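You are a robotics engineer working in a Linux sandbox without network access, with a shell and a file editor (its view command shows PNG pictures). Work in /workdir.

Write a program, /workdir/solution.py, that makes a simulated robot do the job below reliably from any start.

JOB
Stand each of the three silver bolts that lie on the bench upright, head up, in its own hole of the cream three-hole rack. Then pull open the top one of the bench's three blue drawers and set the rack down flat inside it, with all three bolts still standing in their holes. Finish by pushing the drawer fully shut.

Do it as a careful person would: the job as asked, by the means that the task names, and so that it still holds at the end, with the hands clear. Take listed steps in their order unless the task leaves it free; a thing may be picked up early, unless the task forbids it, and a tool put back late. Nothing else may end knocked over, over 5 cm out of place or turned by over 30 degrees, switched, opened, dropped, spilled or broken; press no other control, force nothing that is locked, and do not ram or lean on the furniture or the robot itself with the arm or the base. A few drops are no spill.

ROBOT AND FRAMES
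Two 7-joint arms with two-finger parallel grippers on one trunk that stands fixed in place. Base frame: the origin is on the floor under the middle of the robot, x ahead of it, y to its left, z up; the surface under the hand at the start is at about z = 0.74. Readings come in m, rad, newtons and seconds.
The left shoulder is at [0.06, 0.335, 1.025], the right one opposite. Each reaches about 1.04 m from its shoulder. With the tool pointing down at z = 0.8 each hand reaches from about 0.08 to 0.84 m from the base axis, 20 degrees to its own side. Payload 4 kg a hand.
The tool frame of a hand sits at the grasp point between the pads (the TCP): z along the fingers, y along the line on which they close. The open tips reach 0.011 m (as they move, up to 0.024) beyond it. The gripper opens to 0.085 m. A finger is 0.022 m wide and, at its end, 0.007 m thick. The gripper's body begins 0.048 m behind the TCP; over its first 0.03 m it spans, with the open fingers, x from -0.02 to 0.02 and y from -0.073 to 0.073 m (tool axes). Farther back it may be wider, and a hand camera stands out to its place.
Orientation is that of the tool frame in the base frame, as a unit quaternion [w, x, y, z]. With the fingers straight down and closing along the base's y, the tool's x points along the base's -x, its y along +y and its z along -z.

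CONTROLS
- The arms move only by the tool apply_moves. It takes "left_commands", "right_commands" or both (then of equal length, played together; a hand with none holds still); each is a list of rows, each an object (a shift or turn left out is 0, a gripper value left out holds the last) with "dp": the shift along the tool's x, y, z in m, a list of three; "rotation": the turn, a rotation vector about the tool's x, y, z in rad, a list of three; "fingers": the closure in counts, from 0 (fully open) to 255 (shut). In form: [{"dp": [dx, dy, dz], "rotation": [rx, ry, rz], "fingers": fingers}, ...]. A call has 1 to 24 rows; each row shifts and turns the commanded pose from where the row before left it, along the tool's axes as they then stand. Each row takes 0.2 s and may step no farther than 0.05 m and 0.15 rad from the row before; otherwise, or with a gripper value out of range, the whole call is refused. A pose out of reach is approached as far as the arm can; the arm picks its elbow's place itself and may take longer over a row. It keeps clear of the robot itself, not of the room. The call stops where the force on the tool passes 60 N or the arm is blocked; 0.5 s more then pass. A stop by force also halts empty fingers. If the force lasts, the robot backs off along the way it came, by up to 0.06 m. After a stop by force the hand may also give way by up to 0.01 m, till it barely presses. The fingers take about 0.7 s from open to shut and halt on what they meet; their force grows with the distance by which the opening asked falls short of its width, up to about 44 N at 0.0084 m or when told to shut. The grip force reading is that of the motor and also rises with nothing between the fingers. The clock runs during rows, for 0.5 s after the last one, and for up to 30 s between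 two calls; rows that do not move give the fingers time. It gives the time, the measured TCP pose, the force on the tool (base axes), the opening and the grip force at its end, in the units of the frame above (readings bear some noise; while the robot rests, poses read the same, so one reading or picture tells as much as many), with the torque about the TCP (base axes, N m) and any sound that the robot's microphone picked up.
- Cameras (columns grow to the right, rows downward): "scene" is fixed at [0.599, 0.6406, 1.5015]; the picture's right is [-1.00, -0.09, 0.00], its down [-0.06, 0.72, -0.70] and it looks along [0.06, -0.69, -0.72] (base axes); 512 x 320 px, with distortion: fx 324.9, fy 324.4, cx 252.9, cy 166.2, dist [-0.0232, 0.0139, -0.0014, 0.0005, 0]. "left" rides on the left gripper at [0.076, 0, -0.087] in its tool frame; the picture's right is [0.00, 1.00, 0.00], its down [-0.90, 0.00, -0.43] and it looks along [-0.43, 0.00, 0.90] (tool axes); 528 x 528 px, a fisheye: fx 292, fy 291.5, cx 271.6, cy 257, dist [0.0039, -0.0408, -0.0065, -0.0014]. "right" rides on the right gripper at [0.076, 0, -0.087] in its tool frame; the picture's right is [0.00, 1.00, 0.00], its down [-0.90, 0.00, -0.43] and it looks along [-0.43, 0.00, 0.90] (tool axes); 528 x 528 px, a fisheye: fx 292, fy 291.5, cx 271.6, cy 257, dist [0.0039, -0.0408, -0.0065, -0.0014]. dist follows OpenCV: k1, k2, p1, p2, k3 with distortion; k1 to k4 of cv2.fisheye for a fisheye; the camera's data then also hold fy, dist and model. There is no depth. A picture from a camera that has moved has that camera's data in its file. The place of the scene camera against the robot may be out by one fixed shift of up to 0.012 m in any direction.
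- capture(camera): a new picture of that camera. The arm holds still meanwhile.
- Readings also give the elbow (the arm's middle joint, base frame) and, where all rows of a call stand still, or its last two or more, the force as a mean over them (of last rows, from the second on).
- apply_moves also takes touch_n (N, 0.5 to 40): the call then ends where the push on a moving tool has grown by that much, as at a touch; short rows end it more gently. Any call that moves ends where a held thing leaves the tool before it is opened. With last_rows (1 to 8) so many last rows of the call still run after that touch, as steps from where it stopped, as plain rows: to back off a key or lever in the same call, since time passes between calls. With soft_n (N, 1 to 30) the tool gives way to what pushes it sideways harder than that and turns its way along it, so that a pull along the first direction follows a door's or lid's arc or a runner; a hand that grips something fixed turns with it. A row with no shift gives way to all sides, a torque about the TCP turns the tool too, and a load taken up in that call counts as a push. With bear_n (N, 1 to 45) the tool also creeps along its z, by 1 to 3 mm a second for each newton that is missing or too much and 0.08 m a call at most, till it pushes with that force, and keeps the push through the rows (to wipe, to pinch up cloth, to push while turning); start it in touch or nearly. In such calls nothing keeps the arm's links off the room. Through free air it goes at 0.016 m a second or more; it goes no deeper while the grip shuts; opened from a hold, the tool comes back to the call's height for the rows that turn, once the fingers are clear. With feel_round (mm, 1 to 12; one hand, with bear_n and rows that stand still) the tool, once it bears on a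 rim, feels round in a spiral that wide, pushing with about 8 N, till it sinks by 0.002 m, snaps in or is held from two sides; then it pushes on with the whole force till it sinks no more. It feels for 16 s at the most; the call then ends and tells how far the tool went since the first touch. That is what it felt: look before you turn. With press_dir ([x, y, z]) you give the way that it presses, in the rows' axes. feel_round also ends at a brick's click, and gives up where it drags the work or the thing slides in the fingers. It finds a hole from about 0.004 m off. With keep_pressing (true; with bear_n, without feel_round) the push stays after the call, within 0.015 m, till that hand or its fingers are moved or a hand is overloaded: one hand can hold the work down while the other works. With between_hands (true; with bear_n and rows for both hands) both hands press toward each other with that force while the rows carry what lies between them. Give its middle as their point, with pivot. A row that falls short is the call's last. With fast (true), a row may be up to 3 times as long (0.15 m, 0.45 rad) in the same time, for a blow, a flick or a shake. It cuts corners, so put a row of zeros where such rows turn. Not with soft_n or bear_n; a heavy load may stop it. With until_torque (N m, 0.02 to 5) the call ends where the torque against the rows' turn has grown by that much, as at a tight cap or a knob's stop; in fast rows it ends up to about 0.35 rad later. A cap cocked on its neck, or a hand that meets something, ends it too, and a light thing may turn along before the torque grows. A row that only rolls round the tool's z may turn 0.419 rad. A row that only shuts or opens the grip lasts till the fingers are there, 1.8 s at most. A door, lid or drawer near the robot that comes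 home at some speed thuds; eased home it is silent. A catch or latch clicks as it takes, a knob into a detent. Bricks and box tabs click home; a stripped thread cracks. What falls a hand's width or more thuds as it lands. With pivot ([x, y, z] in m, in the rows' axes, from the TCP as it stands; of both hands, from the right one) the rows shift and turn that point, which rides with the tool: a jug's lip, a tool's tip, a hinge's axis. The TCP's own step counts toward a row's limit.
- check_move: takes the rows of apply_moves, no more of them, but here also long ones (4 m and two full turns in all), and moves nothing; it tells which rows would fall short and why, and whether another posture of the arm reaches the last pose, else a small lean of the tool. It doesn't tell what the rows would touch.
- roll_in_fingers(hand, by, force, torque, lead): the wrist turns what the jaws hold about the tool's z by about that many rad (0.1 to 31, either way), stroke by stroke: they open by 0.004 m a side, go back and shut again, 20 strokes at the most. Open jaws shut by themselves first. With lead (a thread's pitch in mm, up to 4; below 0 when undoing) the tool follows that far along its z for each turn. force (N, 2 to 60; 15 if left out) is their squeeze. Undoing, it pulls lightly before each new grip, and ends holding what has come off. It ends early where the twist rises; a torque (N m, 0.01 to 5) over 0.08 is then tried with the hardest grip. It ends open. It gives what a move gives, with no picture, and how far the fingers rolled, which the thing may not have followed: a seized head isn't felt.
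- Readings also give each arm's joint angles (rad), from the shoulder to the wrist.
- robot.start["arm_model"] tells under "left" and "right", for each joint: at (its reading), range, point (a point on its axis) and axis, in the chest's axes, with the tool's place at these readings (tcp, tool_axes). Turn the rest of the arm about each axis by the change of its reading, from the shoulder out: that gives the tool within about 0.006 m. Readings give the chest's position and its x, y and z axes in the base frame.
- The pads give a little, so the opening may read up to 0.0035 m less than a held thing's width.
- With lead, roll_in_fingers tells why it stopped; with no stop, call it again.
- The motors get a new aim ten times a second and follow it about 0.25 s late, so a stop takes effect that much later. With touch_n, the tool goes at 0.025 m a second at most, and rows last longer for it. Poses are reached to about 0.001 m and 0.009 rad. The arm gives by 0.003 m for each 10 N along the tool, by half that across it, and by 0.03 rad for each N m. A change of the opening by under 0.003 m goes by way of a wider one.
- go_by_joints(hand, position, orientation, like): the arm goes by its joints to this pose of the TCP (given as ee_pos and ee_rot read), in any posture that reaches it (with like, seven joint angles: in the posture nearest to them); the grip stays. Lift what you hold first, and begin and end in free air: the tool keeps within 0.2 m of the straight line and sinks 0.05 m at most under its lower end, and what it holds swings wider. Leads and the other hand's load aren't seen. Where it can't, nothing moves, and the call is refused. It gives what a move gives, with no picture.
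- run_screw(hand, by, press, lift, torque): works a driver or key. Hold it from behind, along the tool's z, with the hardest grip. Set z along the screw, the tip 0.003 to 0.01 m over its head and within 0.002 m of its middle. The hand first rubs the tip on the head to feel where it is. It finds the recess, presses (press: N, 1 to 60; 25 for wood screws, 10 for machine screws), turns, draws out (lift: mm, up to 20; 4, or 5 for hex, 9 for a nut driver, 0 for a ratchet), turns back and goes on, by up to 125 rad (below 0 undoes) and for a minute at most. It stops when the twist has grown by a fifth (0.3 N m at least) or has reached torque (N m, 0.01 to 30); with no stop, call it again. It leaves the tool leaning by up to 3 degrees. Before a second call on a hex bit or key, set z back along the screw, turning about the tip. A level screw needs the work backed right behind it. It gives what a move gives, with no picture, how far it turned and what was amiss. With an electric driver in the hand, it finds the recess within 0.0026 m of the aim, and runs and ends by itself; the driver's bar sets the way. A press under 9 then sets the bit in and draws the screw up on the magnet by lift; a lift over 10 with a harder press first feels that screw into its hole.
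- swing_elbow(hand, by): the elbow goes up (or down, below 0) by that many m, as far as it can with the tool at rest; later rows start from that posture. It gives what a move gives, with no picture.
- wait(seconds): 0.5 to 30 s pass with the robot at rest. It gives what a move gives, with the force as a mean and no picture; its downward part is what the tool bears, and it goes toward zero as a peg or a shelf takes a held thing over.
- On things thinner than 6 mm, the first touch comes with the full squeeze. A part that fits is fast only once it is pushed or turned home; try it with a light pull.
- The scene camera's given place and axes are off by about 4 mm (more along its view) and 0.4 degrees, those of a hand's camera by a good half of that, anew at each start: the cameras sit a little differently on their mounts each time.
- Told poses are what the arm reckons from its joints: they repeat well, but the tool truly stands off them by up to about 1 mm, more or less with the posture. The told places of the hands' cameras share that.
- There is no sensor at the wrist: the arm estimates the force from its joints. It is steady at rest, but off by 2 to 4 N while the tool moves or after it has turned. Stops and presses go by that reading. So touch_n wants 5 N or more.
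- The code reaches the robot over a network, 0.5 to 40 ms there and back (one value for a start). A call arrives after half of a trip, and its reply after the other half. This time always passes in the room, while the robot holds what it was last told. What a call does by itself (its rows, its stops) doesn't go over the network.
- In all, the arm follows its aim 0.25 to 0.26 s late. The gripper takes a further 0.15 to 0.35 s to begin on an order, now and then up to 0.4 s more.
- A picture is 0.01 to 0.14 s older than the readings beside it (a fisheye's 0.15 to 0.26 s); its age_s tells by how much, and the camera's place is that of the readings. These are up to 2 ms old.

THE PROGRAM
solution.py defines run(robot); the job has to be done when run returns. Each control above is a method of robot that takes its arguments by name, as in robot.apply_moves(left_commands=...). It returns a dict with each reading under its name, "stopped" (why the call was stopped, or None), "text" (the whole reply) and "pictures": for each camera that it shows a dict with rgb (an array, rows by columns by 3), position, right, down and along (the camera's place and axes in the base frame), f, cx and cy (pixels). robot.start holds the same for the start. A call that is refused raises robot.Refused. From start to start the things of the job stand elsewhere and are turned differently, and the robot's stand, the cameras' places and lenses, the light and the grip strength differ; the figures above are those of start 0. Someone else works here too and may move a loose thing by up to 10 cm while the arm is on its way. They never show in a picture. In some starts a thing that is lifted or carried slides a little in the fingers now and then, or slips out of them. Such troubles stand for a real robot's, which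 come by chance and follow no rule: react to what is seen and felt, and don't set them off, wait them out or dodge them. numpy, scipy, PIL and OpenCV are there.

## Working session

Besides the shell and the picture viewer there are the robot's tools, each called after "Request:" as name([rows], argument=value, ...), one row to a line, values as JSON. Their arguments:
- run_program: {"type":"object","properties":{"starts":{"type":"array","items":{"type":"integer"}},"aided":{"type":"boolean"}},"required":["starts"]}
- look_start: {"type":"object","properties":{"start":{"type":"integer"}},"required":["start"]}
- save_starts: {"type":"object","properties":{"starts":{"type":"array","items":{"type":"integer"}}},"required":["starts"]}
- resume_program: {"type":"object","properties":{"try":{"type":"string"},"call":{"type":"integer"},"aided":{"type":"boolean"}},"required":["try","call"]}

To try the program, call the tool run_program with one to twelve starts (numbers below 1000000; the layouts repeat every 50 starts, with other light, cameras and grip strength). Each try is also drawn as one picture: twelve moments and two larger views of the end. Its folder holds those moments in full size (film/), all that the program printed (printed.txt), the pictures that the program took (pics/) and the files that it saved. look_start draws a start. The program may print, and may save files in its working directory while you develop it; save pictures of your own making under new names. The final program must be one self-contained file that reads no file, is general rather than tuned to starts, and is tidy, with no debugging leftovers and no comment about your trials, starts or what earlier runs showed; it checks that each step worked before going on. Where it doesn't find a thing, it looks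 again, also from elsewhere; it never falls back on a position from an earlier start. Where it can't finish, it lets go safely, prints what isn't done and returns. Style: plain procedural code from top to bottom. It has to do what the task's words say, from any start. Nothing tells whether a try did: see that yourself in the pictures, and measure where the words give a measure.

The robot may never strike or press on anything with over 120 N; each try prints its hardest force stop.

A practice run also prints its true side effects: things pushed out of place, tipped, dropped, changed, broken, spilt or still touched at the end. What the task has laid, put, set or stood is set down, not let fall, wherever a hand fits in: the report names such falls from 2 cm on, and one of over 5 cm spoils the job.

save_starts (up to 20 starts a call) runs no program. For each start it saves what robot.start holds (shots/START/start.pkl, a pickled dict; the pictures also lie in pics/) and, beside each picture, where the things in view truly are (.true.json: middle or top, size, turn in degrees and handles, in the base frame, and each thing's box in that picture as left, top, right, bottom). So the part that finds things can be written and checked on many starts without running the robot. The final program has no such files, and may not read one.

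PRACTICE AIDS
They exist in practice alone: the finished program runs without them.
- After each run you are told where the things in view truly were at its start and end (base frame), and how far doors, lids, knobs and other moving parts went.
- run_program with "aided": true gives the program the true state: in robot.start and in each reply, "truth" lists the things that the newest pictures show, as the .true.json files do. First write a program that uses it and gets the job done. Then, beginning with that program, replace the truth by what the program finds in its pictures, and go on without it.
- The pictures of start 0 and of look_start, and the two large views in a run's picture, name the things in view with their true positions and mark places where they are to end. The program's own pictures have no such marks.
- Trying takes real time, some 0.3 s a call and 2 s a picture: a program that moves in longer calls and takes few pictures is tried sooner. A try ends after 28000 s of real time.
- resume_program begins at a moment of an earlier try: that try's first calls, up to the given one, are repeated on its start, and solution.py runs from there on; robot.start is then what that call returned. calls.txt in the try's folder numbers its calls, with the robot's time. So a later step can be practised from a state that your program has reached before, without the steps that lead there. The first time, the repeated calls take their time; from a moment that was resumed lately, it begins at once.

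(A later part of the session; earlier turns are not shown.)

```bash
cd /workdir && cat src/g_move.py && sed -n 1,330p src/h_task.py
```

```text
# ---------------------------------------------------------------- moving

def hand_pose(w, hand):
    return pose_of(w.now[hand + "_ee_pos"], Rotation.from_quat(np.roll(w.now[hand + "_ee_rot"], -1)).as_matrix())


def is_at(w, hand, pose, tolerance=0.006):
    now = hand_pose(w, hand)
    return (np.linalg.norm(now[:3] - pose[:3]) < tolerance
            and np.linalg.norm(turn_between(axes_of(now), axes_of(pose))) < 0.05)


def move(w, hand, poses, step=0.045, **guard):
    """Move the hand straight through some poses. Tells whether it arrived without being stopped."""
    path = path_through([hand_pose(w, hand), *poses], step)
    rows = [{"dp": (axes_of(a).T @ (b[:3] - a[:3])).tolist(),
             "rotation": turn_between(axes_of(a), axes_of(b)).tolist()} for a, b in zip(path, path[1:])]
    for first in range(0, len(rows), 24):
        w.now.update(w.robot.apply_moves(**{hand + "_commands": rows[first:first + 24]}, **guard))
        last = path[min(first + 24, len(rows))]
        if not (w.now["stopped"] or is_at(w, hand, last, 0.004)):
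            w.now.update(w.robot.wait(seconds=0.8))
        if w.now["stopped"] or not is_at(w, hand, last, 0.008):
            return False
    return True


def move_exactly(w, hand, pose):
    for _ in range(3):
        if not is_at(w, hand, pose, 0.0008) and not move(w, hand, [pose], 0.025):
            return False
    return True


def set_fingers(w, hand, opening):
    if abs(w.now[hand + "_opening"] - opening) > 0.002:
        counts = int(np.clip(round(255 * (1 - opening / WIDE_OPEN)), 0, 255))
        w.now.update(w.robot.apply_moves(**{hand + "_commands": [{"fingers": counts}]}))


def holds(w, hand, width):
    return -0.004 < w.now[hand + "_opening"] - width < 0.003


def best_route(w, hand, poses, balls, boxes, needed, inland=False):
    """The way to the first pose that leaves the arm most slack for the others, or None."""
    start, angles = hand_pose(w, hand), w.now[hand + "_joint angles"]
    needed, choice = min(needed, slack_along(w, hand, angles, [start], 0) - 0.03), None
    for way in routes(w, hand, start, poses[0], balls, boxes, inland):
        slack = slack_along(w, hand, angles, [start, *way, *poses[1:]], needed)
        if slack > max(needed, 0):
            needed, choice = slack + 0.1, way
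        if needed > 0.35:
            break
    return choice


def change_posture(w, hand, poses):
    """Reach the first pose by way of free air, in a fresh posture that suits the others."""
    angles = fresh_start(w, hand, poses)
    if angles is None:
        return False
    now, top = hand_pose(w, hand), overhead(w, hand, poses[0])
    move(w, hand, [shifted(now, UP * np.clip(FREE_AIR - 0.08 - now[2], 0, 1)), overhead(w, hand, now)])
    if w.now["stopped"]:
        return False
    easy = rest_pose(w, hand, 0.0)
    for stations in ([(top, angles)], [(easy, next(postures(w, hand, easy))), (top, angles)]):
        try:
            for pose, like in stations:
                w.now.update(w.robot.go_by_joints(
                    hand=hand, position=pose[:3].tolist(), like=like.tolist(),
                    orientation=np.roll(Rotation.from_matrix(axes_of(pose)).as_quat(), 1).tolist()))
        except w.robot.Refused:
            continue
        return not w.now["stopped"] and move(w, hand, [poses[0]])
    return False


def travel(w, hand, poses):
    """Bring an empty hand to the first pose, in a posture from which it can follow the others."""
    way = best_route(w, hand, poses, hand_balls(w.now[hand + "_opening"]), obstacles(w), 0.22)
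    return bool(way and move(w, hand, way)) or change_posture(w, hand, poses)


def rest_pose(w, hand, aside):
    heading = aside if hand == "left" else -aside
    return np.r_[shoulder(w, hand) + turn(UP * heading) @ (0.48, 0, -0.02), heading, 0.2, 0]


def park(w, hand):
    if hand not in w.parked and travel(w, hand, [rest_pose(w, hand, 0.95)]):
        w.parked.add(hand)


def approach(w, hand, poses, opening):
    """Clear the other arm away and bring this hand, opened as given, to the first of the poses."""
    park(w, HANDS[hand == "left"])
    w.parked.discard(hand)
    set_fingers(w, hand, opening)
    return travel(w, hand, poses)


def picture(w, camera):
    """A view from a camera, taken once the arms have come to rest."""
    w.now.update(w.robot.wait(seconds=0.6))
    view = make_view(w, camera, w.robot.capture(camera=camera)["pictures"][camera])
    if camera in HANDS and w.mount_quality[camera] < 0.93 and w.now[camera + "_opening"] > WIDE_OPEN - 0.0005:
        calibrate(w, view)
        view = mounted(view, w.mount[camera])
    return view


def viewpoint(w, hand, target, distance, slope, heading):
    """The pose in which a hand's camera sees a point at a slope from straight above, as reach and room allow."""
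    boxes, balls, options = obstacles(w), hand_balls(WIDE_OPEN), []
    for off, more, farther in itertools.product(span(1.2, 0.4), span(0.42, 0.07), (0, 0.04, 0.08, 0.16)):
        pose = backed(np.r_[target[:3], heading + off, slope + more, 0], distance + farther) + (0, 0, 0, 0, 0.1, 0)
        pose = shifted(pose, -axes_of(pose) @ w.mount[hand][:3])
        easy = eased(w, hand, pose)
        cost = (0.15 + abs(slope)) * abs(off) + abs(more) + 3 * farther + 10 * np.linalg.norm(easy - pose)
        options.append((cost + 100 * (clearance(boxes, balls, [easy]) < 0.025), easy))
    return min(options, key=lambda option: option[0])[1]


def look_at(w, hand, target, distance, slope=0.15, heading=None):
    """A view of a point from a hand's camera, with the fingers opened out of the way."""
    heading = outward(w, hand, target) if heading is None else heading
    approach(w, hand, [viewpoint(w, hand, target, distance, slope, heading)], WIDE_OPEN)
    return picture(w, hand)


# ---------------------------------------------------------------- looking around

def bench_point(w, x, y):
    return to_base(w.bench, (x, y, BENCH_Z))


def search_views(w):
    """Views of the surroundings from one place after another."""
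    for heading, hand in itertools.product((0.0, -0.7, 0.7, -1.3, 1.3), HANDS):
        if abs(heading) < 1 or (heading > 0) == (hand == "left"):
            target = shoulder(w, hand) * (1, 1, 0) + turn(UP * heading) @ (0.8, 0, BENCH_Z)
            yield [look_at(w, hand, target, 0.55, 0.75), picture(w, "scene")]


def find_workplace(w):
    """Find the rack and, below it, the top drawer's handle, which fixes the bench's frame."""
    for hand in HANDS:
        calibrate(w, make_view(w, hand, w.now["pictures"][hand]))
    first = [make_view(w, camera, shot) for camera, shot in w.now["pictures"].items()]
    for views in itertools.chain([first], search_views(w)):
        if w.rack is None:
            w.rack = find_rack(views, (0.6, 0, BENCH_Z), 1.0)
        if w.rack is not None:
            w.bench = spot_drawer(views, w.rack)
        if w.bench is not None:
            w.bench = look_at_handle(w)
        if w.bench is not None:
            return
    raise RuntimeError("the rack was not found" if w.rack is None else "the drawer was not found")


def look_at_handle(w):
    """The place of the top handle, from in front of it, or None."""
    handle = to_base(w.bench, (-w.pulled, 0, HANDLE_Z))
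    hand = hands_by_distance(w, handle)[0]
    for distance, slope in ((0.3, 0.8), (0.38, 0.7)):
        view = look_at(w, hand, handle, distance, slope, w.bench[3])
        place = fit_drawer(view, np.r_[handle[:2], 0, w.bench[3]])
        if place is not None:
            return place
    return None


def empty_holes(w):
    return [hole for hole in range(3) if not w.filled[hole]]


def ground_under(w, point):
    """The height of what a thing would rest on at a point: the bench or, in front of it, the open drawer."""
    return DRAWER_FLOOR if depth(w, point[:3]) < BENCH_EDGE and w.pulled > 0.1 else BENCH_Z


def see_rack(w, view, half=0.25):
    """Update the rack's place from a view; tells whether it shows the rack standing flat."""
    for level in sorted((BENCH_Z, DRAWER_FLOOR), key=lambda level: abs(level - w.rack[2]))[:1 + (w.pulled > 0.1)]:
        guess = np.r_[w.rack[:2], level, w.rack[3]]
        fit = fit_rack(view, guess, empty_holes(w))
        place = fit[0] if fit and fit[1] > 0.8 else find_rack([view], guess, half, empty_holes(w))
        if place is not None and ground_under(w, place) == level:
            w.rack = np.r_[place[:3], w.rack[3] + wrap(place[3] - w.rack[3], np.pi)]
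            return True
    return False


def inspect_rack(w):
    """Look at the rack to learn where it is and which holes have a bolt; look again after a surprise.

    Returns the last view that showed it.
    """
    hand = min(HANDS, key=lambda hand: stretch(w, hand, w.rack) + 0.25 * (hand in w.parked))
    seen, unsure = None, [0, 1, 2]
    for distance in (0.25, 0.3, 0.45, 0.25):
        view = look_at(w, hand, hole_tops(w.rack)[unsure].mean(axis=0) - UP * BOSS_TOP, distance)
        if see_rack(w, view, 0.4):
            seen, found = view, standing_bolts(view, w.rack)
            unsure = [hole for hole in unsure if found[hole] != w.filled[hole]]
            for hole in unsure:
                w.filled[hole] = w.filled[hole] if found[hole] is None else found[hole]
        else:
            see_rack(w, picture(w, "scene"), 0.6)
        if not unsure:
            break
        hand = hands_by_distance(w, w.rack)[0]
    if seen is None:
        raise RuntimeError("the rack is no longer to be seen standing flat")
    return seen


def survey_bolts(w, view, least):
    """Find the bolts that lie about: in the given view, where they last lay, then all along the bench."""
    stations = [bolt[:3] for bolt in w.bolts] + sorted(
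        (bench_point(w, 0.16, y) for y in span(0.75, 0.25)),
        key=lambda point: np.linalg.norm(point[:2]) + np.linalg.norm(point - w.rack[:3]))
    w.bolts = []
    while True:
        for bolt in find_bolts(w, view, view.eye, 0.33, least):
            if all(np.linalg.norm(bolt[:2] - other[:2]) > 0.012 for other in w.bolts + w.not_bolts):
                w.bolts.append(next((sure for sure in w.sure_bolts if np.linalg.norm(bolt[:2] - sure[:2]) < 0.012), bolt))
        stations = [point for point in stations
                    if min(stretch(w, hand, point) for hand in HANDS) < 1.06
                    and all(np.linalg.norm(point - bolt[:3]) > 0.012 for bolt in w.bolts)]
        if len(w.bolts) >= len(empty_holes(w)) or not stations:
            return
        point = stations.pop(0)
        view = look_at(w, hands_by_distance(w, point)[0], point, 0.3)


# ---------------------------------------------------------------- picking up and setting down

def grip_pose(point, heading, pitch, lowest, width):
    """The pose whose axis passes through a point while the fingers, shut to a width, come down to a height."""
    pose = np.r_[point, heading, pitch, 0]
    height = lowest + tip_reach(width) * np.cos(pitch) + 0.011 * abs(np.sin(pitch))
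    return backed(pose, (height - point[2]) / np.cos(pitch))


def placed(place, shape):
    """Balls given in a thing's frame, in the base frame."""
    return np.c_[to_base(place, shape[:, :3]), shape[:, 3]]


def load_balls(place, shape, grip):
    """Balls given in a thing's frame, as they ride in the frame of the tool that grips it."""
    return np.c_[(to_base(place, shape[:, :3]) - grip[:3]) @ axes_of(grip), shape[:, 3]]


def carried_to(grip, place, new_place):
    """The pose of a hand that gripped a thing at one place when the thing stands at another."""
    return np.r_[to_base(new_place, to_local(place, grip[:3])), grip[3] + new_place[3] - place[3], grip[4:]]


def take(w, hand, grip, width):
    """Come down on a thing and grip it. If that fails, let go and rise again."""
    opening, above = w.now[hand + "_opening"], hand_pose(w, hand)
    if move_exactly(w, hand, shifted(grip, UP * max(above[2] - grip[2] - 0.03, 0.025))):
        for _ in range(2):
            if not is_at(w, hand, grip, 0.002):
                move(w, hand, [grip], touch_n=7)
        if is_at(w, hand, grip, 0.003):
            set_fingers(w, hand, 0)
            if holds(w, hand, width):
                return True
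    set_fingers(w, hand, opening)
    move(w, hand, [shifted(hand_pose(w, hand), UP * (above[2] - hand_pose(w, hand)[2]))])
    return False


def set_down(w, hand, pose, opening, rise):
    """Lower what the hand holds until it rests, near a pose below the hand; then let go and rise."""
    move(w, hand, [shifted(pose, UP * min(0.02, hand_pose(w, hand)[2] - pose[2]))], 0.025)
    for force in (7, 10, 14):
        if hand_pose(w, hand)[2] > pose[2] + 0.001:
            move(w, hand, [shifted(pose, -0.004 * UP)], 0.004, touch_n=force)
    set_fingers(w, hand, opening)
    move(w, hand, [shifted(hand_pose(w, hand), UP * rise)], 0.03)


def plan_transfer(w, place, shape, grips, targets, rise):
    """Choose among grips (hand, pose, opening) and the places that targets(hand, pose) offers.

    Returns the hand, its grip, the opening, the new place and the hand's whole way, or None.
    """
    boxes = obstacles(w, place)
    for hand, grip, opening in grips:
        if fresh_start(w, hand, [shifted(grip, UP * rise), grip]) is None:
            continue
        fingers, load, trials = hand_balls(opening), load_balls(place, shape, grip), 0
        for target in targets(hand, grip):
            drop = carried_to(grip, place, target)
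            lifted, over, away = shifted(grip, UP * 0.03), shifted(drop, UP * 0.03), shifted(drop, UP * rise)
            if (not in_reach(w, hand, drop, away) or clearance(boxes, fingers, [drop]) < 0.0005
                    or clearance(boxes, fingers[fingers[:, 2] < -0.04], [drop, away]) < 0.012):
                continue
            for way in routes(w, hand, lifted, over, np.vstack([fingers, load]), boxes):
                poses = [shifted(grip, UP * rise), grip, *way, drop, away]
                if fresh_start(w, hand, poses) is not None:
                    return hand, grip, opening, target, poses
            trials += 1
            if trials == 4:
                break
    return None


def carry(w, hand, place, shape, target, opening, rise):
    """Carry a thing just gripped to a new place, level all the way.

    Returns where it was left: at the target, back at its place, or under the spot where it slipped out.
    """
    grip, width = hand_pose(w, hand), w.now[hand + "_opening"]
    balls = np.vstack([hand_balls(opening), load_balls(place, shape, grip)])
    lifted = move(w, hand, [shifted(grip, UP * 0.03)], 0.015)
    for goal in (target, place) if lifted else (place,):
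        drop = carried_to(grip, place, goal)
        if lifted and holds(w, hand, width):
            way = best_route(w, hand, [shifted(drop, UP * 0.03), drop], balls, obstacles(w, place), 0.02)
            if not (way and move(w, hand, way, 0.03)) and holds(w, hand, width):
                continue
        if holds(w, hand, width):
            set_down(w, hand, drop, opening, rise)
            return goal
        now = hand_pose(w, hand)
        set_fingers(w, hand, opening)
        move(w, hand, [shifted(now, UP * 0.05)])
        return np.r_[now[:2], ground_under(w, now), place[3] + now[3] - grip[3], place[4:]]
    raise RuntimeError("the arm got stuck while carrying")


def things_on_bench(w, without):
    boxes = obstacles(w, without)
    return boxes[boxes[:, 2] > BENCH_Z]


def free_places(w, place, shape, yaws, margin):
    """Places on the front strip of the bench where a thing would lie clear of all else."""
    boxes = things_on_bench(w, place)
    middle = to_local(w.bench, place[:3])[1]
    for x, y, yaw in itertools.product(np.arange(0.09, 0.25, 0.025), middle + span(0.5, 0.05), yaws):
        spot = np.r_[to_base(w.bench, (x, y, place[2])), yaw]
        balls = placed(spot, shape)
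        if (abs(y) < 0.5 and depth(w, balls[:, :3]).min() > BENCH_EDGE + 0.015
                and gap_to(boxes, balls) > margin):
            yield spot


# ---------------------------------------------------------------- the rack

def rack_shape():
    plate = grid(span(0.12, 0.02), span(0.04, 0.02), 0.005).reshape(-1, 3)
    return np.vstack([np.c_[plate, np.full(len(plate), 0.005)], [(x, 0, 0.045, 0.022) for x in HOLES_X]])


def rack_grips(w, steepest, hole=1):
    """Grips on one of the rack's bosses, the most upright first."""
    boxes = np.vstack([obstacles(w, w.rack, 0.045), *rack_blocks(w)])
    boss = to_base(w.rack, (HOLES_X[hole], 0, 0.025))
    for pitch in np.arange(0.0, steepest, 0.13):
        for off, hand in itertools.product((0, 0.35, -0.35, 0.7, -0.7, 1.1, -1.1), hands_by_distance(w, boss)):
            grip = grip_pose(boss, outward(w, hand, boss) + off, pitch, w.rack[2] + 0.011, BOSS_WIDTH)
            above = shifted(grip, UP * RACK_RISE)
            if (in_reach(w, hand, grip, above)
                    and clearance(boxes, hand_balls(RACK_OPENING), path_through([above, grip], 0.02)) > 0.002):
                yield hand, grip, RACK_OPENING


def grip_rack(w, hand, poses):
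    """Grip the rack at the second of the poses, unless a last look on the way shows that it has been moved."""
    planned, (above, grip) = w.rack, poses[:2]
    near = shifted(above, turn(UP * grip[3]) @ (-0.1 * np.sin(grip[4]) ** 2, 0, 0))
    for look in (near, backed(near, 0.07), above):
        if approach(w, hand, [look, *poses], RACK_OPENING) and see_rack(w, picture(w, hand)):
            return (np.linalg.norm(w.rack[:3] - planned[:3]) < 0.012 and abs(w.rack[3] - planned[3]) < 0.1
                    and move(w, hand, [carried_to(above, planned, w.rack)])
                    and take(w, hand, carried_to(grip, planned, w.rack), BOSS_WIDTH))
    return False


def lift_rack(w, targets):
    """Try to carry the rack to one of the places that targets(hand, grip) offers. Tells whether there is a way."""
    grips = (choice for choice in rack_grips(w, 0.95) if leverage(w, *choice[:2]) < w.lift_reach)
    plan = plan_transfer(w, w.rack, rack_shape(), grips, targets, RACK_RISE)
    if plan is None:
        return False
    hand, grip, opening, target, poses = plan
    if grip_rack(w, hand, poses):
        place = carry(w, hand, w.rack, rack_shape(), target, opening, RACK_RISE)
        if place is w.rack:
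            w.lift_reach = max(leverage(w, hand, grip) - 0.02, EASY_REACH)
        w.rack, w.rack_slipped = place, place is not target and place is not w.rack
    return True


def slides(w, spots, hole):
    """Ways to slide the rack by a boss to one of the spots, as (hand, spot, poses)."""
    boxes, shape = things_on_bench(w, w.rack), rack_shape()
    grips = list(itertools.islice(rack_grips(w, 1.35, hole), 20))
    room = min(gap_to(boxes, placed(w.rack, shape)) - 0.002, 0.01)
    for spot in spots:
        places = np.linspace(w.rack, spot, 15)
        if all(gap_to(boxes, placed(place, shape)) > room for place in places):
            for hand, grip, opening in grips:
                way = [carried_to(grip, w.rack, place) for place in places]
                poses = [shifted(grip, UP * RACK_RISE), *way, shifted(way[-1], UP * RACK_RISE)]
                if clearance(boxes, hand_balls(opening), way) > 0.002 and fresh_start(w, hand, poses) is not None:
                    yield hand, spot, poses


def slide_rack(w, spots):
    """Try to slide the rack to one of some spots, by whichever boss is in reach. Tells whether there is a way."""
    choice = next((slide for hole in (1, 0, 2) for slide in slides(w, spots, hole)), None)
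    if choice is None:
        return False
    hand, spot, poses = choice
    if grip_rack(w, hand, poses):
        grip = hand_pose(w, hand)
        move(w, hand, [carried_to(grip, w.rack, place) for place in np.linspace(w.rack, spot, 15)[1:]], 0.012)
        set_fingers(w, hand, RACK_OPENING)
        move(w, hand, [shifted(hand_pose(w, hand), UP * RACK_RISE)], 0.03)
        w.rack = spot
    return True


def shift_rack(w, workers):
    """Move the rack to a new place that is handy for a hand and clear of the bolts. Tells whether there is a way."""
    def strain(spot):
        return min(abs(max(stretch(w, worker, top) for top in hole_tops(spot)) - 0.78) for worker in workers)

    def cost(spot):
        crowding = sum(max(0.16 - np.linalg.norm(hole_tops(spot) - bolt[:3], axis=1).min(), 0) for bolt in w.bolts)
        return (5 * strain(spot) ** 2 + 0.4 * crowding
                + 0.2 * np.linalg.norm(spot[:2] - w.rack[:2]) + 0.03 * abs(spot[3] - w.rack[3]))

    w.awkward_places.append(w.rack)
    spots = [spot for spot in free_places(w, w.rack, rack_shape(), w.rack[3] + span(1.6, 0.4), 0.04)
             if strain(spot) < max(strain(w.rack) - 0.03, 0.08)
             and all(np.linalg.norm((spot - old) * (1, 1, 0, 0.07)) > 0.04 for old in w.awkward_places)]
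    spots.sort(key=cost)
    return slide_rack(w, spots[:300]) or lift_rack(w, lambda hand, grip: spots[:40])


# ---------------------------------------------------------------- the bolts

def bolt_shape():
    return np.array([(x, 0, 0, 0.0055) for x in (-0.024, -0.012, 0, 0.012)] + [(0.023, 0, 0, 0.0085)])


def bolt_grip(bolt, x, heading, pitch, width=SHANK_WIDTH):
    """The grip on a lying bolt at a point of its axis, with the finger tips just off the ground."""
    point = to_base(bolt, (x, 0, x * bolt[4]))
```

```bash
cd /workdir && sed -n 331,700p src/h_task.py
```

```text
    return grip_pose(point, heading, pitch, point[2] - 0.0052 - 0.07 * x, width)


def shank_grips(w, hand, bolt, boxes):
    """Grips under a bolt's head, with the camera on the head's side, that are in reach and have room."""
    for opening, pitch in itertools.product((0.032, 0.02), (-0.19, -0.1, -0.29, -0.39)):
        grip = bolt_grip(bolt, 0.005, bolt[3], pitch)
        if (abs(bolt[4] - 0.07) < 0.02 and in_reach(w, hand, grip, shifted(grip, UP * BOLT_RISE))
                and clearance(boxes, hand_balls(opening), [grip]) > 0.001):
            yield grip, opening


def bolt_in_hand(bolt, grip):
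    """A lying bolt as (x, z, pitch) in the gripping hand: its tip, and the pitch that stands it upright."""
    tip = (to_base(bolt, (-BOLT_HALF, 0, -BOLT_HALF * bolt[4])) - grip[:3]) @ axes_of(grip)
    return np.array([tip[0], tip[2], np.pi / 2 + grip[4] - bolt[4]])


def held_balls(held, opening):
    """The hand's balls together with those of the bolt that it holds."""
    lengths, radii = bolt_shape()[:, 0] + BOLT_HALF, bolt_shape()[:, 3]
    bolt = np.c_[held[0] + lengths * np.sin(held[2]), 0 * lengths, held[1] - lengths * np.cos(held[2]), radii]
    return np.vstack([hand_balls(opening), bolt])


def tip_at(point, heading, pitch, held):
    """The pose that brings a held bolt's tip to a point."""
    pose = np.r_[point, heading, pitch, 0]
    return shifted(pose, -axes_of(pose) @ (held[0], 0, held[1]))


def insertion_poses(w, hole, heading, held):
    """The poses to look at a hole, to hold the tip just over it, to sink the bolt in, to draw back and to rise."""
    top, back = hole_tops(w.rack)[hole], turn(UP * heading) @ (-1, 0, 0)
    touch = tip_at(top, heading, held[2], held)
    lowest = touch[2] - tip_reach(SHANK_WIDTH) * abs(np.cos(held[2])) - 0.011 * np.sin(held[2])
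    sunk = shifted(touch, -UP * min(lowest - top[2] - 0.003, BOSS_TOP - PLATE[2] - 0.002))
    return [tip_at(top + 0.1 * back + 0.03 * UP, heading, 0.8, held), shifted(touch, 0.006 * UP), sunk,
            shifted(sunk, 0.022 * back), shifted(sunk, 0.022 * back + 0.045 * UP)]


def insertions(w, hand, hole, held):
    """Poses with which a hand has reach and room to stand a held bolt in a hole, those over the bench first."""
    boxes, balls, straight = obstacles(w), hand_balls(RELEASE_OPENING), outward(w, hand, hole_tops(w.rack)[hole])
    options = [insertion_poses(w, hole, straight + off, held) for off in span(1.4, 0.2)]
    options.sort(key=lambda poses: abs(poses[0][3] - straight) + 30 * max(0.08 - depth(w, poses[0][:3]), 0))
    for poses in options:
        if (in_reach(w, hand, *poses) and leverage(w, hand, poses[1]) < STEADY_REACH
                and clearance(boxes, balls, poses) > 0.001
                and clearance(boxes, balls[balls[:, 2] < -0.04], poses) > 0.004
                and clearance(boxes, held_balls(held, SHANK_WIDTH), path_through(poses[:2], 0.01)) > 0.003):
            yield poses


def next_hole(w, hand):
    """The farthest empty hole, so that no standing bolt comes to be under the hand."""
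    return max(empty_holes(w), key=lambda hole: np.linalg.norm(hole_tops(w.rack)[hole] - shoulder(w, hand)))


def grip_bolt(w, hand, bolt, poses, opening, width):
    """Grip a bolt at the second of the poses, if a close look shows it lying as was thought."""
    grip, planned = poses[1], bolt.copy()
    look = viewpoint(w, hand, bolt, 0.19, max(grip[4], 0) - 0.1, grip[3])
    if not (approach(w, hand, [look, *poses], opening) or travel(w, hand, [look])):
        return False
    seen = find_bolts(w, picture(w, hand), bolt, 0.06, 0.78)
    seen = [other for other in seen if np.linalg.norm(other[:2] - bolt[:2]) < 0.015]
    if not seen:
        w.not_bolts.append(planned)
        return False
    bolt[:] = min(seen, key=lambda other: np.linalg.norm(other[:2] - bolt[:2]))
    grip = carried_to(grip, planned, bolt)
    if abs(wrap(bolt[3] - planned[3])) > 0.2 or clearance(obstacles(w, bolt), hand_balls(opening), [grip]) < 0:
        w.sure_bolts.insert(0, bolt)
        return False
    w.sure_bolts = []
    return travel(w, hand, [shifted(grip, UP * BOLT_RISE), grip, *poses[2:]]) and take(w, hand, grip, width)


def go_to_hole(w, hand, hole, held):
    """Carry a held bolt, low over the bench if the arm allows, to where it faces a hole. Gives the poses there."""
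    options = list(insertions(w, hand, hole, held))
    for inland, poses in itertools.product((True, False), options):
        way = best_route(w, hand, poses, held_balls(held, SHANK_WIDTH), obstacles(w), 0.15, inland)
        if way:
            return poses if move(w, hand, way, 0.03) else None
    for poses in options:
        if fresh_start(w, hand, poses) is not None:
            return poses if change_posture(w, hand, poses) else None
    return None


def sink_bolt(w, hand, over, sunk, *away):
    """Lower a held bolt into its hole and let go. Where the tip meets the rim, feel for the hole close by."""
    if not move(w, hand, [shifted(over, UP * 0.02)]):
        return False
    for x, y in ((0, 0), (-1, 0), (1, 0), (-2, 0), (0, 1), (0, -1), (-1, 1), (-1, -1), (-3, 0)):
        shift = turn(UP * over[3]) @ (x, y, 0) * 0.003
        if not (move_exactly(w, hand, shifted(over, shift)) and holds(w, hand, SHANK_WIDTH)):
            break
        move(w, hand, [shifted(sunk, shift)], 0.002, touch_n=6)
        if hand_pose(w, hand)[2] < sunk[2] + 0.006:
            set_fingers(w, hand, RELEASE_OPENING)
            move(w, hand, [shifted(pose, shift) for pose in away], 0.008)
            return True
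    move(w, hand, [shifted(hand_pose(w, hand), UP * 0.025)], 0.02)
    return False


def stand_bolt(w, hand, bolt, grip, opening):
    """Pick a bolt up by its shank, turn it upright and stand it in the next hole, or else lay it back."""
    if not grip_bolt(w, hand, bolt, [shifted(grip, UP * BOLT_RISE), grip], opening, SHANK_WIDTH):
        return
    grip = hand_pose(w, hand)
    held, hole = bolt_in_hand(bolt, grip), next_hole(w, hand)
    w.bolts = [other for other in w.bolts if other is not bolt]
    move(w, hand, [shifted(grip, UP * 0.03)], 0.02)
    for _ in range(4):
        planned = holds(w, hand, SHANK_WIDTH) and go_to_hole(w, hand, hole, held)
        if not planned:
            continue
        if not see_rack(w, picture(w, hand)):
            see_rack(w, picture(w, "scene"), 0.4)
            continue
        _, *poses = insertion_poses(w, hole, planned[1][3], held)
        slack = slack_along(w, hand, w.now[hand + "_joint angles"], [hand_pose(w, hand), *poses], 0)
        if slack > 0 and np.linalg.norm(poses[0] - planned[1]) < 0.012 and sink_bolt(w, hand, *poses):
            w.filled[hole] = True
            return
    if holds(w, hand, SHANK_WIDTH):
        poses = [shifted(grip, UP * 0.04), grip]
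        way = best_route(w, hand, poses, held_balls(held, SHANK_WIDTH), obstacles(w), 0.05)
        if way and move(w, hand, way, 0.03) or holds(w, hand, SHANK_WIDTH) and change_posture(w, hand, poses):
            set_down(w, hand, grip, opening, BOLT_RISE)
    if holds(w, hand, SHANK_WIDTH):
        raise RuntimeError("the arm got stuck with a bolt")
    w.bolts.insert(0, lying(w, hand_pose(w, hand), bolt[3]))


def fetch_bolt(w, bolt, leeway):
    """Lay a bolt that cannot be taken by its shank as it lies somewhere better. Tells whether there is a way."""
    boxes = obstacles(w, bolt, leeway)

    def grips():
        for x, skew, pitch, quarter, hand in itertools.product(
                (0, 0.007, -0.01, -0.02), (0, 0.2, -0.2, 0.4, -0.4), np.arange(0, 1.05, 0.17), (0, 2, 1, 3),
                hands_by_distance(w, bolt)):
            width, opening = (2 * BOLT_HALF, 0.078) if quarter % 2 else (SHANK_WIDTH, 0.024 + 0.03 * abs(skew))
            grip = bolt_grip(bolt, x, bolt[3] + quarter * np.pi / 2 + skew, pitch, width)
            grip = shifted(grip, turn(UP * grip[3]) @ (0.006 * np.sin(pitch), 0, 0))
            if (not (quarter % 2 and (x or abs(skew) > 0.3)) and in_reach(w, hand, grip)
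                    and clearance(boxes, hand_balls(opening), [grip]) > 0.001):
                yield hand, grip, opening

    def targets(hand, grip):
        spots = sorted(free_places(w, bolt, bolt_shape(), [w.bench[3]], 0.06),
                       key=lambda spot: abs(stretch(w, hand, spot) - 0.58) + 0.3 * np.linalg.norm(spot[:2] - bolt[:2]))
        spots = [lying(w, spot, bolt[3] + outward(w, hand, spot) + off - grip[3])
                 for spot, off in itertools.product(spots[:20], (0, 0.5, -0.5, 1.0, -1.0))]
        return ([spot for spot in spots if any(next(shank_grips(w, either, spot, boxes), None) for either in HANDS)]
                or [spot for spot in spots if stretch(w, hand, spot) < stretch(w, hand, bolt) - 0.05])

    plan = plan_transfer(w, bolt, bolt_shape(), grips(), targets, BOLT_RISE)
    if plan is None:
        return False
    hand, grip, opening, target, poses = plan
    if grip_bolt(w, hand, bolt, poses, opening, 2 * BOLT_HALF if opening > 2 * BOLT_HALF else SHANK_WIDTH):
        bolt[:] = carry(w, hand, bolt, bolt_shape(), target, opening, BOLT_RISE)
    return True


def work_on_a_bolt(w):
    """Do the next thing that brings a bolt nearer to its hole."""
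    pairs = sorted(itertools.product(HANDS, w.bolts), key=lambda pair: stretch(w, *pair) + stretch(w, pair[0], w.rack))
    able = set()
    for hand, bolt in pairs:
        for grip, opening in shank_grips(w, hand, bolt, obstacles(w, bolt, 0.045)):
            if fresh_start(w, hand, [shifted(grip, UP * BOLT_RISE), grip]) is not None:
                able.add(hand)
                options = insertions(w, hand, next_hole(w, hand), bolt_in_hand(bolt, grip))
                if any(fresh_start(w, hand, poses) is not None for poses in options):
                    stand_bolt(w, hand, bolt, grip, opening)
                    return
    nearest_first = sorted(w.bolts, key=lambda bolt: np.linalg.norm(bolt[:2] - w.rack[:2]))
    fetches = (fetch_bolt(w, bolt, leeway) for leeway in (0.045, 0.06, 0.08) for bolt in nearest_first)
    crowded = np.linalg.norm(nearest_first[0][:2] - w.rack[:2]) < 0.3
    if not (able and shift_rack(w, able) or any(fetches) or crowded and shift_rack(w, HANDS)):
        w.not_bolts += w.bolts


def fill_rack(w):
    """Stand bolts in the rack until a look at it shows one in each hole."""
    for _ in range(20):
        view = inspect_rack(w)
        if all(w.filled):
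            w.bolts = []
            return
        survey_bolts(w, view, 0.85)
        if not w.bolts:
            w.not_bolts = w.not_bolts[1:]
            survey_bolts(w, view, 0.65)
        if not w.bolts:
            raise RuntimeError("a bolt was not found")
        work_on_a_bolt(w)
    raise RuntimeError("the bolts would not go into their holes")


# ---------------------------------------------------------------- the drawer

def slid(w, pulled):
    """The state of things with the drawer, and the rack if it is inside, pulled out by another length."""
    shift = inward(w) * (w.pulled - pulled) * (w.rack[2] < BENCH_Z)
    return SimpleNamespace(**{**vars(w), "pulled": pulled, "rack": shifted(w.rack, shift)})


def handle_grips(w, goal):
    """Hands and poses (before, at the handle, at its goal, after, above) to slide the drawer to a goal."""
    handle, shift = to_base(w.bench, (-w.pulled, 0, HANDLE_Z)), inward(w) * (w.pulled - goal)
    here, there, balls = obstacles(w), obstacles(slid(w, goal)), hand_balls(HANDLE_OPENING)
    body = balls[balls[:, 2] < -0.02]
    for swing, lean, hand, side in itertools.product(
            (0, 0.3, -0.3, 0.55, -0.55, 0.8, -0.8), (0.9, 0.75, 1.05, 1.2, 0.6), hands_by_distance(w, handle), (1, -1)):
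        square = np.r_[handle, w.bench[3] + side * np.pi / 2, 0, -side * lean]
        grip = backed(pose_of(handle, axes_of(square) @ turn([0, swing, 0])), 0.006)
        after = backed(shifted(grip, shift), 0.045)
        poses = [backed(grip, 0.045), grip, shifted(grip, shift), after, shifted(after, UP * 0.06)]
        if (min(clearance(here, balls, poses[:2]), clearance(there, balls, poses[2:])) > 0.003
                and min(clearance(here, body, poses[:2]), clearance(there, body, poses[2:])) > 0.008
                and fresh_start(w, hand, poses) is not None):
            yield hand, poses


def slide_drawer(w, stops, attempt):
    """Try to slide the drawer to the first stop in reach, by another grip each attempt. Tells if there is a way."""
    for stop in stops:
        choices = list(itertools.islice(handle_grips(w, stop), attempt + 1))
        if choices:
            break
    else:
        return False
    hand, poses = choices[-1]
    if not approach(w, hand, poses, HANDLE_OPENING):
        return True
    move(w, hand, [poses[1]], touch_n=9)
    if is_at(w, hand, poses[1]):
        set_fingers(w, hand, 0)
    if holds(w, hand, HANDLE_WIDTH):
        start, distance = hand_pose(w, hand), w.pulled - max(stop, min(w.pulled, 0.012))
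        if move(w, hand, [shifted(start, inward(w) * distance)], 0.018) and stop == 0:
            move(w, hand, [shifted(hand_pose(w, hand), inward(w) * 0.0235)], 0.001, touch_n=14)
        vars(w).update(vars(slid(w, w.pulled - (hand_pose(w, hand) - start)[:3] @ inward(w))))
    held = holds(w, hand, HANDLE_WIDTH)
    set_fingers(w, hand, HANDLE_OPENING)
    move(w, hand, [backed(hand_pose(w, hand), 0.045)], 0.02)
    if stop == 0 or not held:
        check_drawer(w)
    return True


def check_drawer(w):
    """Look at the handle to learn how far the drawer stands out."""
    handle = look_at_handle(w)
    if handle is not None and abs(depth(w, handle[:3]) + max(w.pulled, 0)) > 0.005:
        vars(w).update(vars(slid(w, -depth(w, handle[:3]))))


def open_drawer(w):
    for attempt in range(6):
        if not slide_drawer(w, np.arange(FULL_PULL, w.pulled + 0.015, -0.03), attempt):
            break
    if w.pulled < LEAST_PULL:
        raise RuntimeError("the drawer would not open")


def shut_drawer(w):
    for attempt in range(6):
        slide_drawer(w, np.arange(0, w.pulled, 0.05), attempt)
        if w.pulled < 0.002:
            return
    raise RuntimeError("the drawer would not shut")


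def drawer_places(w):
    """Places for the rack in the open part of the drawer, the roomiest first."""
    near, far = FRONT_BACK - w.pulled, BENCH_EDGE
    places = []
    for x, y, yaw in itertools.product((near + far) / 2 + span(0.05, 0.025), span(0.06, 0.03), span(np.pi, np.pi / 12)[1:]):
        corners = to_base(np.r_[x, y, 0, yaw], grid((-PLATE[0], PLATE[0]), (-PLATE[1], PLATE[1]), 0)).reshape(4, 3)
        room = min(corners[:, 0].min() - near, far - corners[:, 0].max(), DRAWER_HALF - np.abs(corners[:, 1]).max())
        if room > 0.028:
            places.append((room - 0.1 * abs(y), np.r_[to_base(w.bench, (x, y, DRAWER_FLOOR)), w.bench[3] + yaw]))
    return [place for _, place in sorted(places, key=lambda entry: -entry[0])]


def stow_rack(w):
    """Set the rack down in the open drawer and see that its bolts still stand."""
    places = drawer_places(w)

    def targets(hand, grip):
        return [place for place in places
                if abs(wrap(grip[3] + place[3] - w.rack[3] - outward(w, hand, place))) < 1.6]

    for _ in range(8):
        liftable = lift_rack(w, targets)
        if not liftable and w.rack[2] == BENCH_Z and not shift_rack(w, HANDS):
            w.lift_reach += 0.02
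        fill_rack(w)
        if w.rack[2] == DRAWER_FLOOR and not (w.rack_slipped and liftable):
            return
    raise RuntimeError("the rack could not be carried to the drawer")


# ---------------------------------------------------------------- the job

def let_go(w):
    """Set down whatever a hand still holds, as gently as can be, and take both hands away."""
    for hand in HANDS:
        if w.now[hand + "_finger_force"] > 5 and w.now[hand + "_opening"] > 0.004:
            now = hand_pose(w, hand)
            move(w, hand, [shifted(now, UP * (DRAWER_FLOOR - now[2]))], touch_n=7)
            set_fingers(w, hand, min(w.now[hand + "_opening"] + 0.02, WIDE_OPEN))
            move(w, hand, [backed(hand_pose(w, hand), 0.06)])
    for hand in HANDS:
        park(w, hand)


def run(robot):
    start = robot.start
    w = SimpleNamespace(
        robot=robot, now=dict(start), chest=np.array(start["chest position"]), parked=set(),
        arm={hand: {key: np.array(value) for key, value in start["arm_model"][hand].items()} for hand in HANDS},
        mount={}, mount_quality=dict.fromkeys(HANDS, 0.5),
        bench=None, pulled=0.0, rack=None, filled=[False] * 3, bolts=[], not_bolts=[], sure_bolts=[], awkward_places=[],
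        lift_reach=LIFT_REACH, rack_slipped=False)
    steps = [("find the rack and the drawer", find_workplace), ("stand the bolts in the rack", fill_rack),
             ("open the top drawer", open_drawer), ("set the rack in the drawer", stow_rack),
             ("shut the drawer", shut_drawer)]
    try:
        while steps:
            steps[0][1](w)
            print("Done:", steps.pop(0)[0])
    except (RuntimeError, robot.Refused) as trouble:
        print(f"Stopped: {trouble}. Not done: {'; '.join(name for name, _ in steps)}.")
    let_go(w)
```

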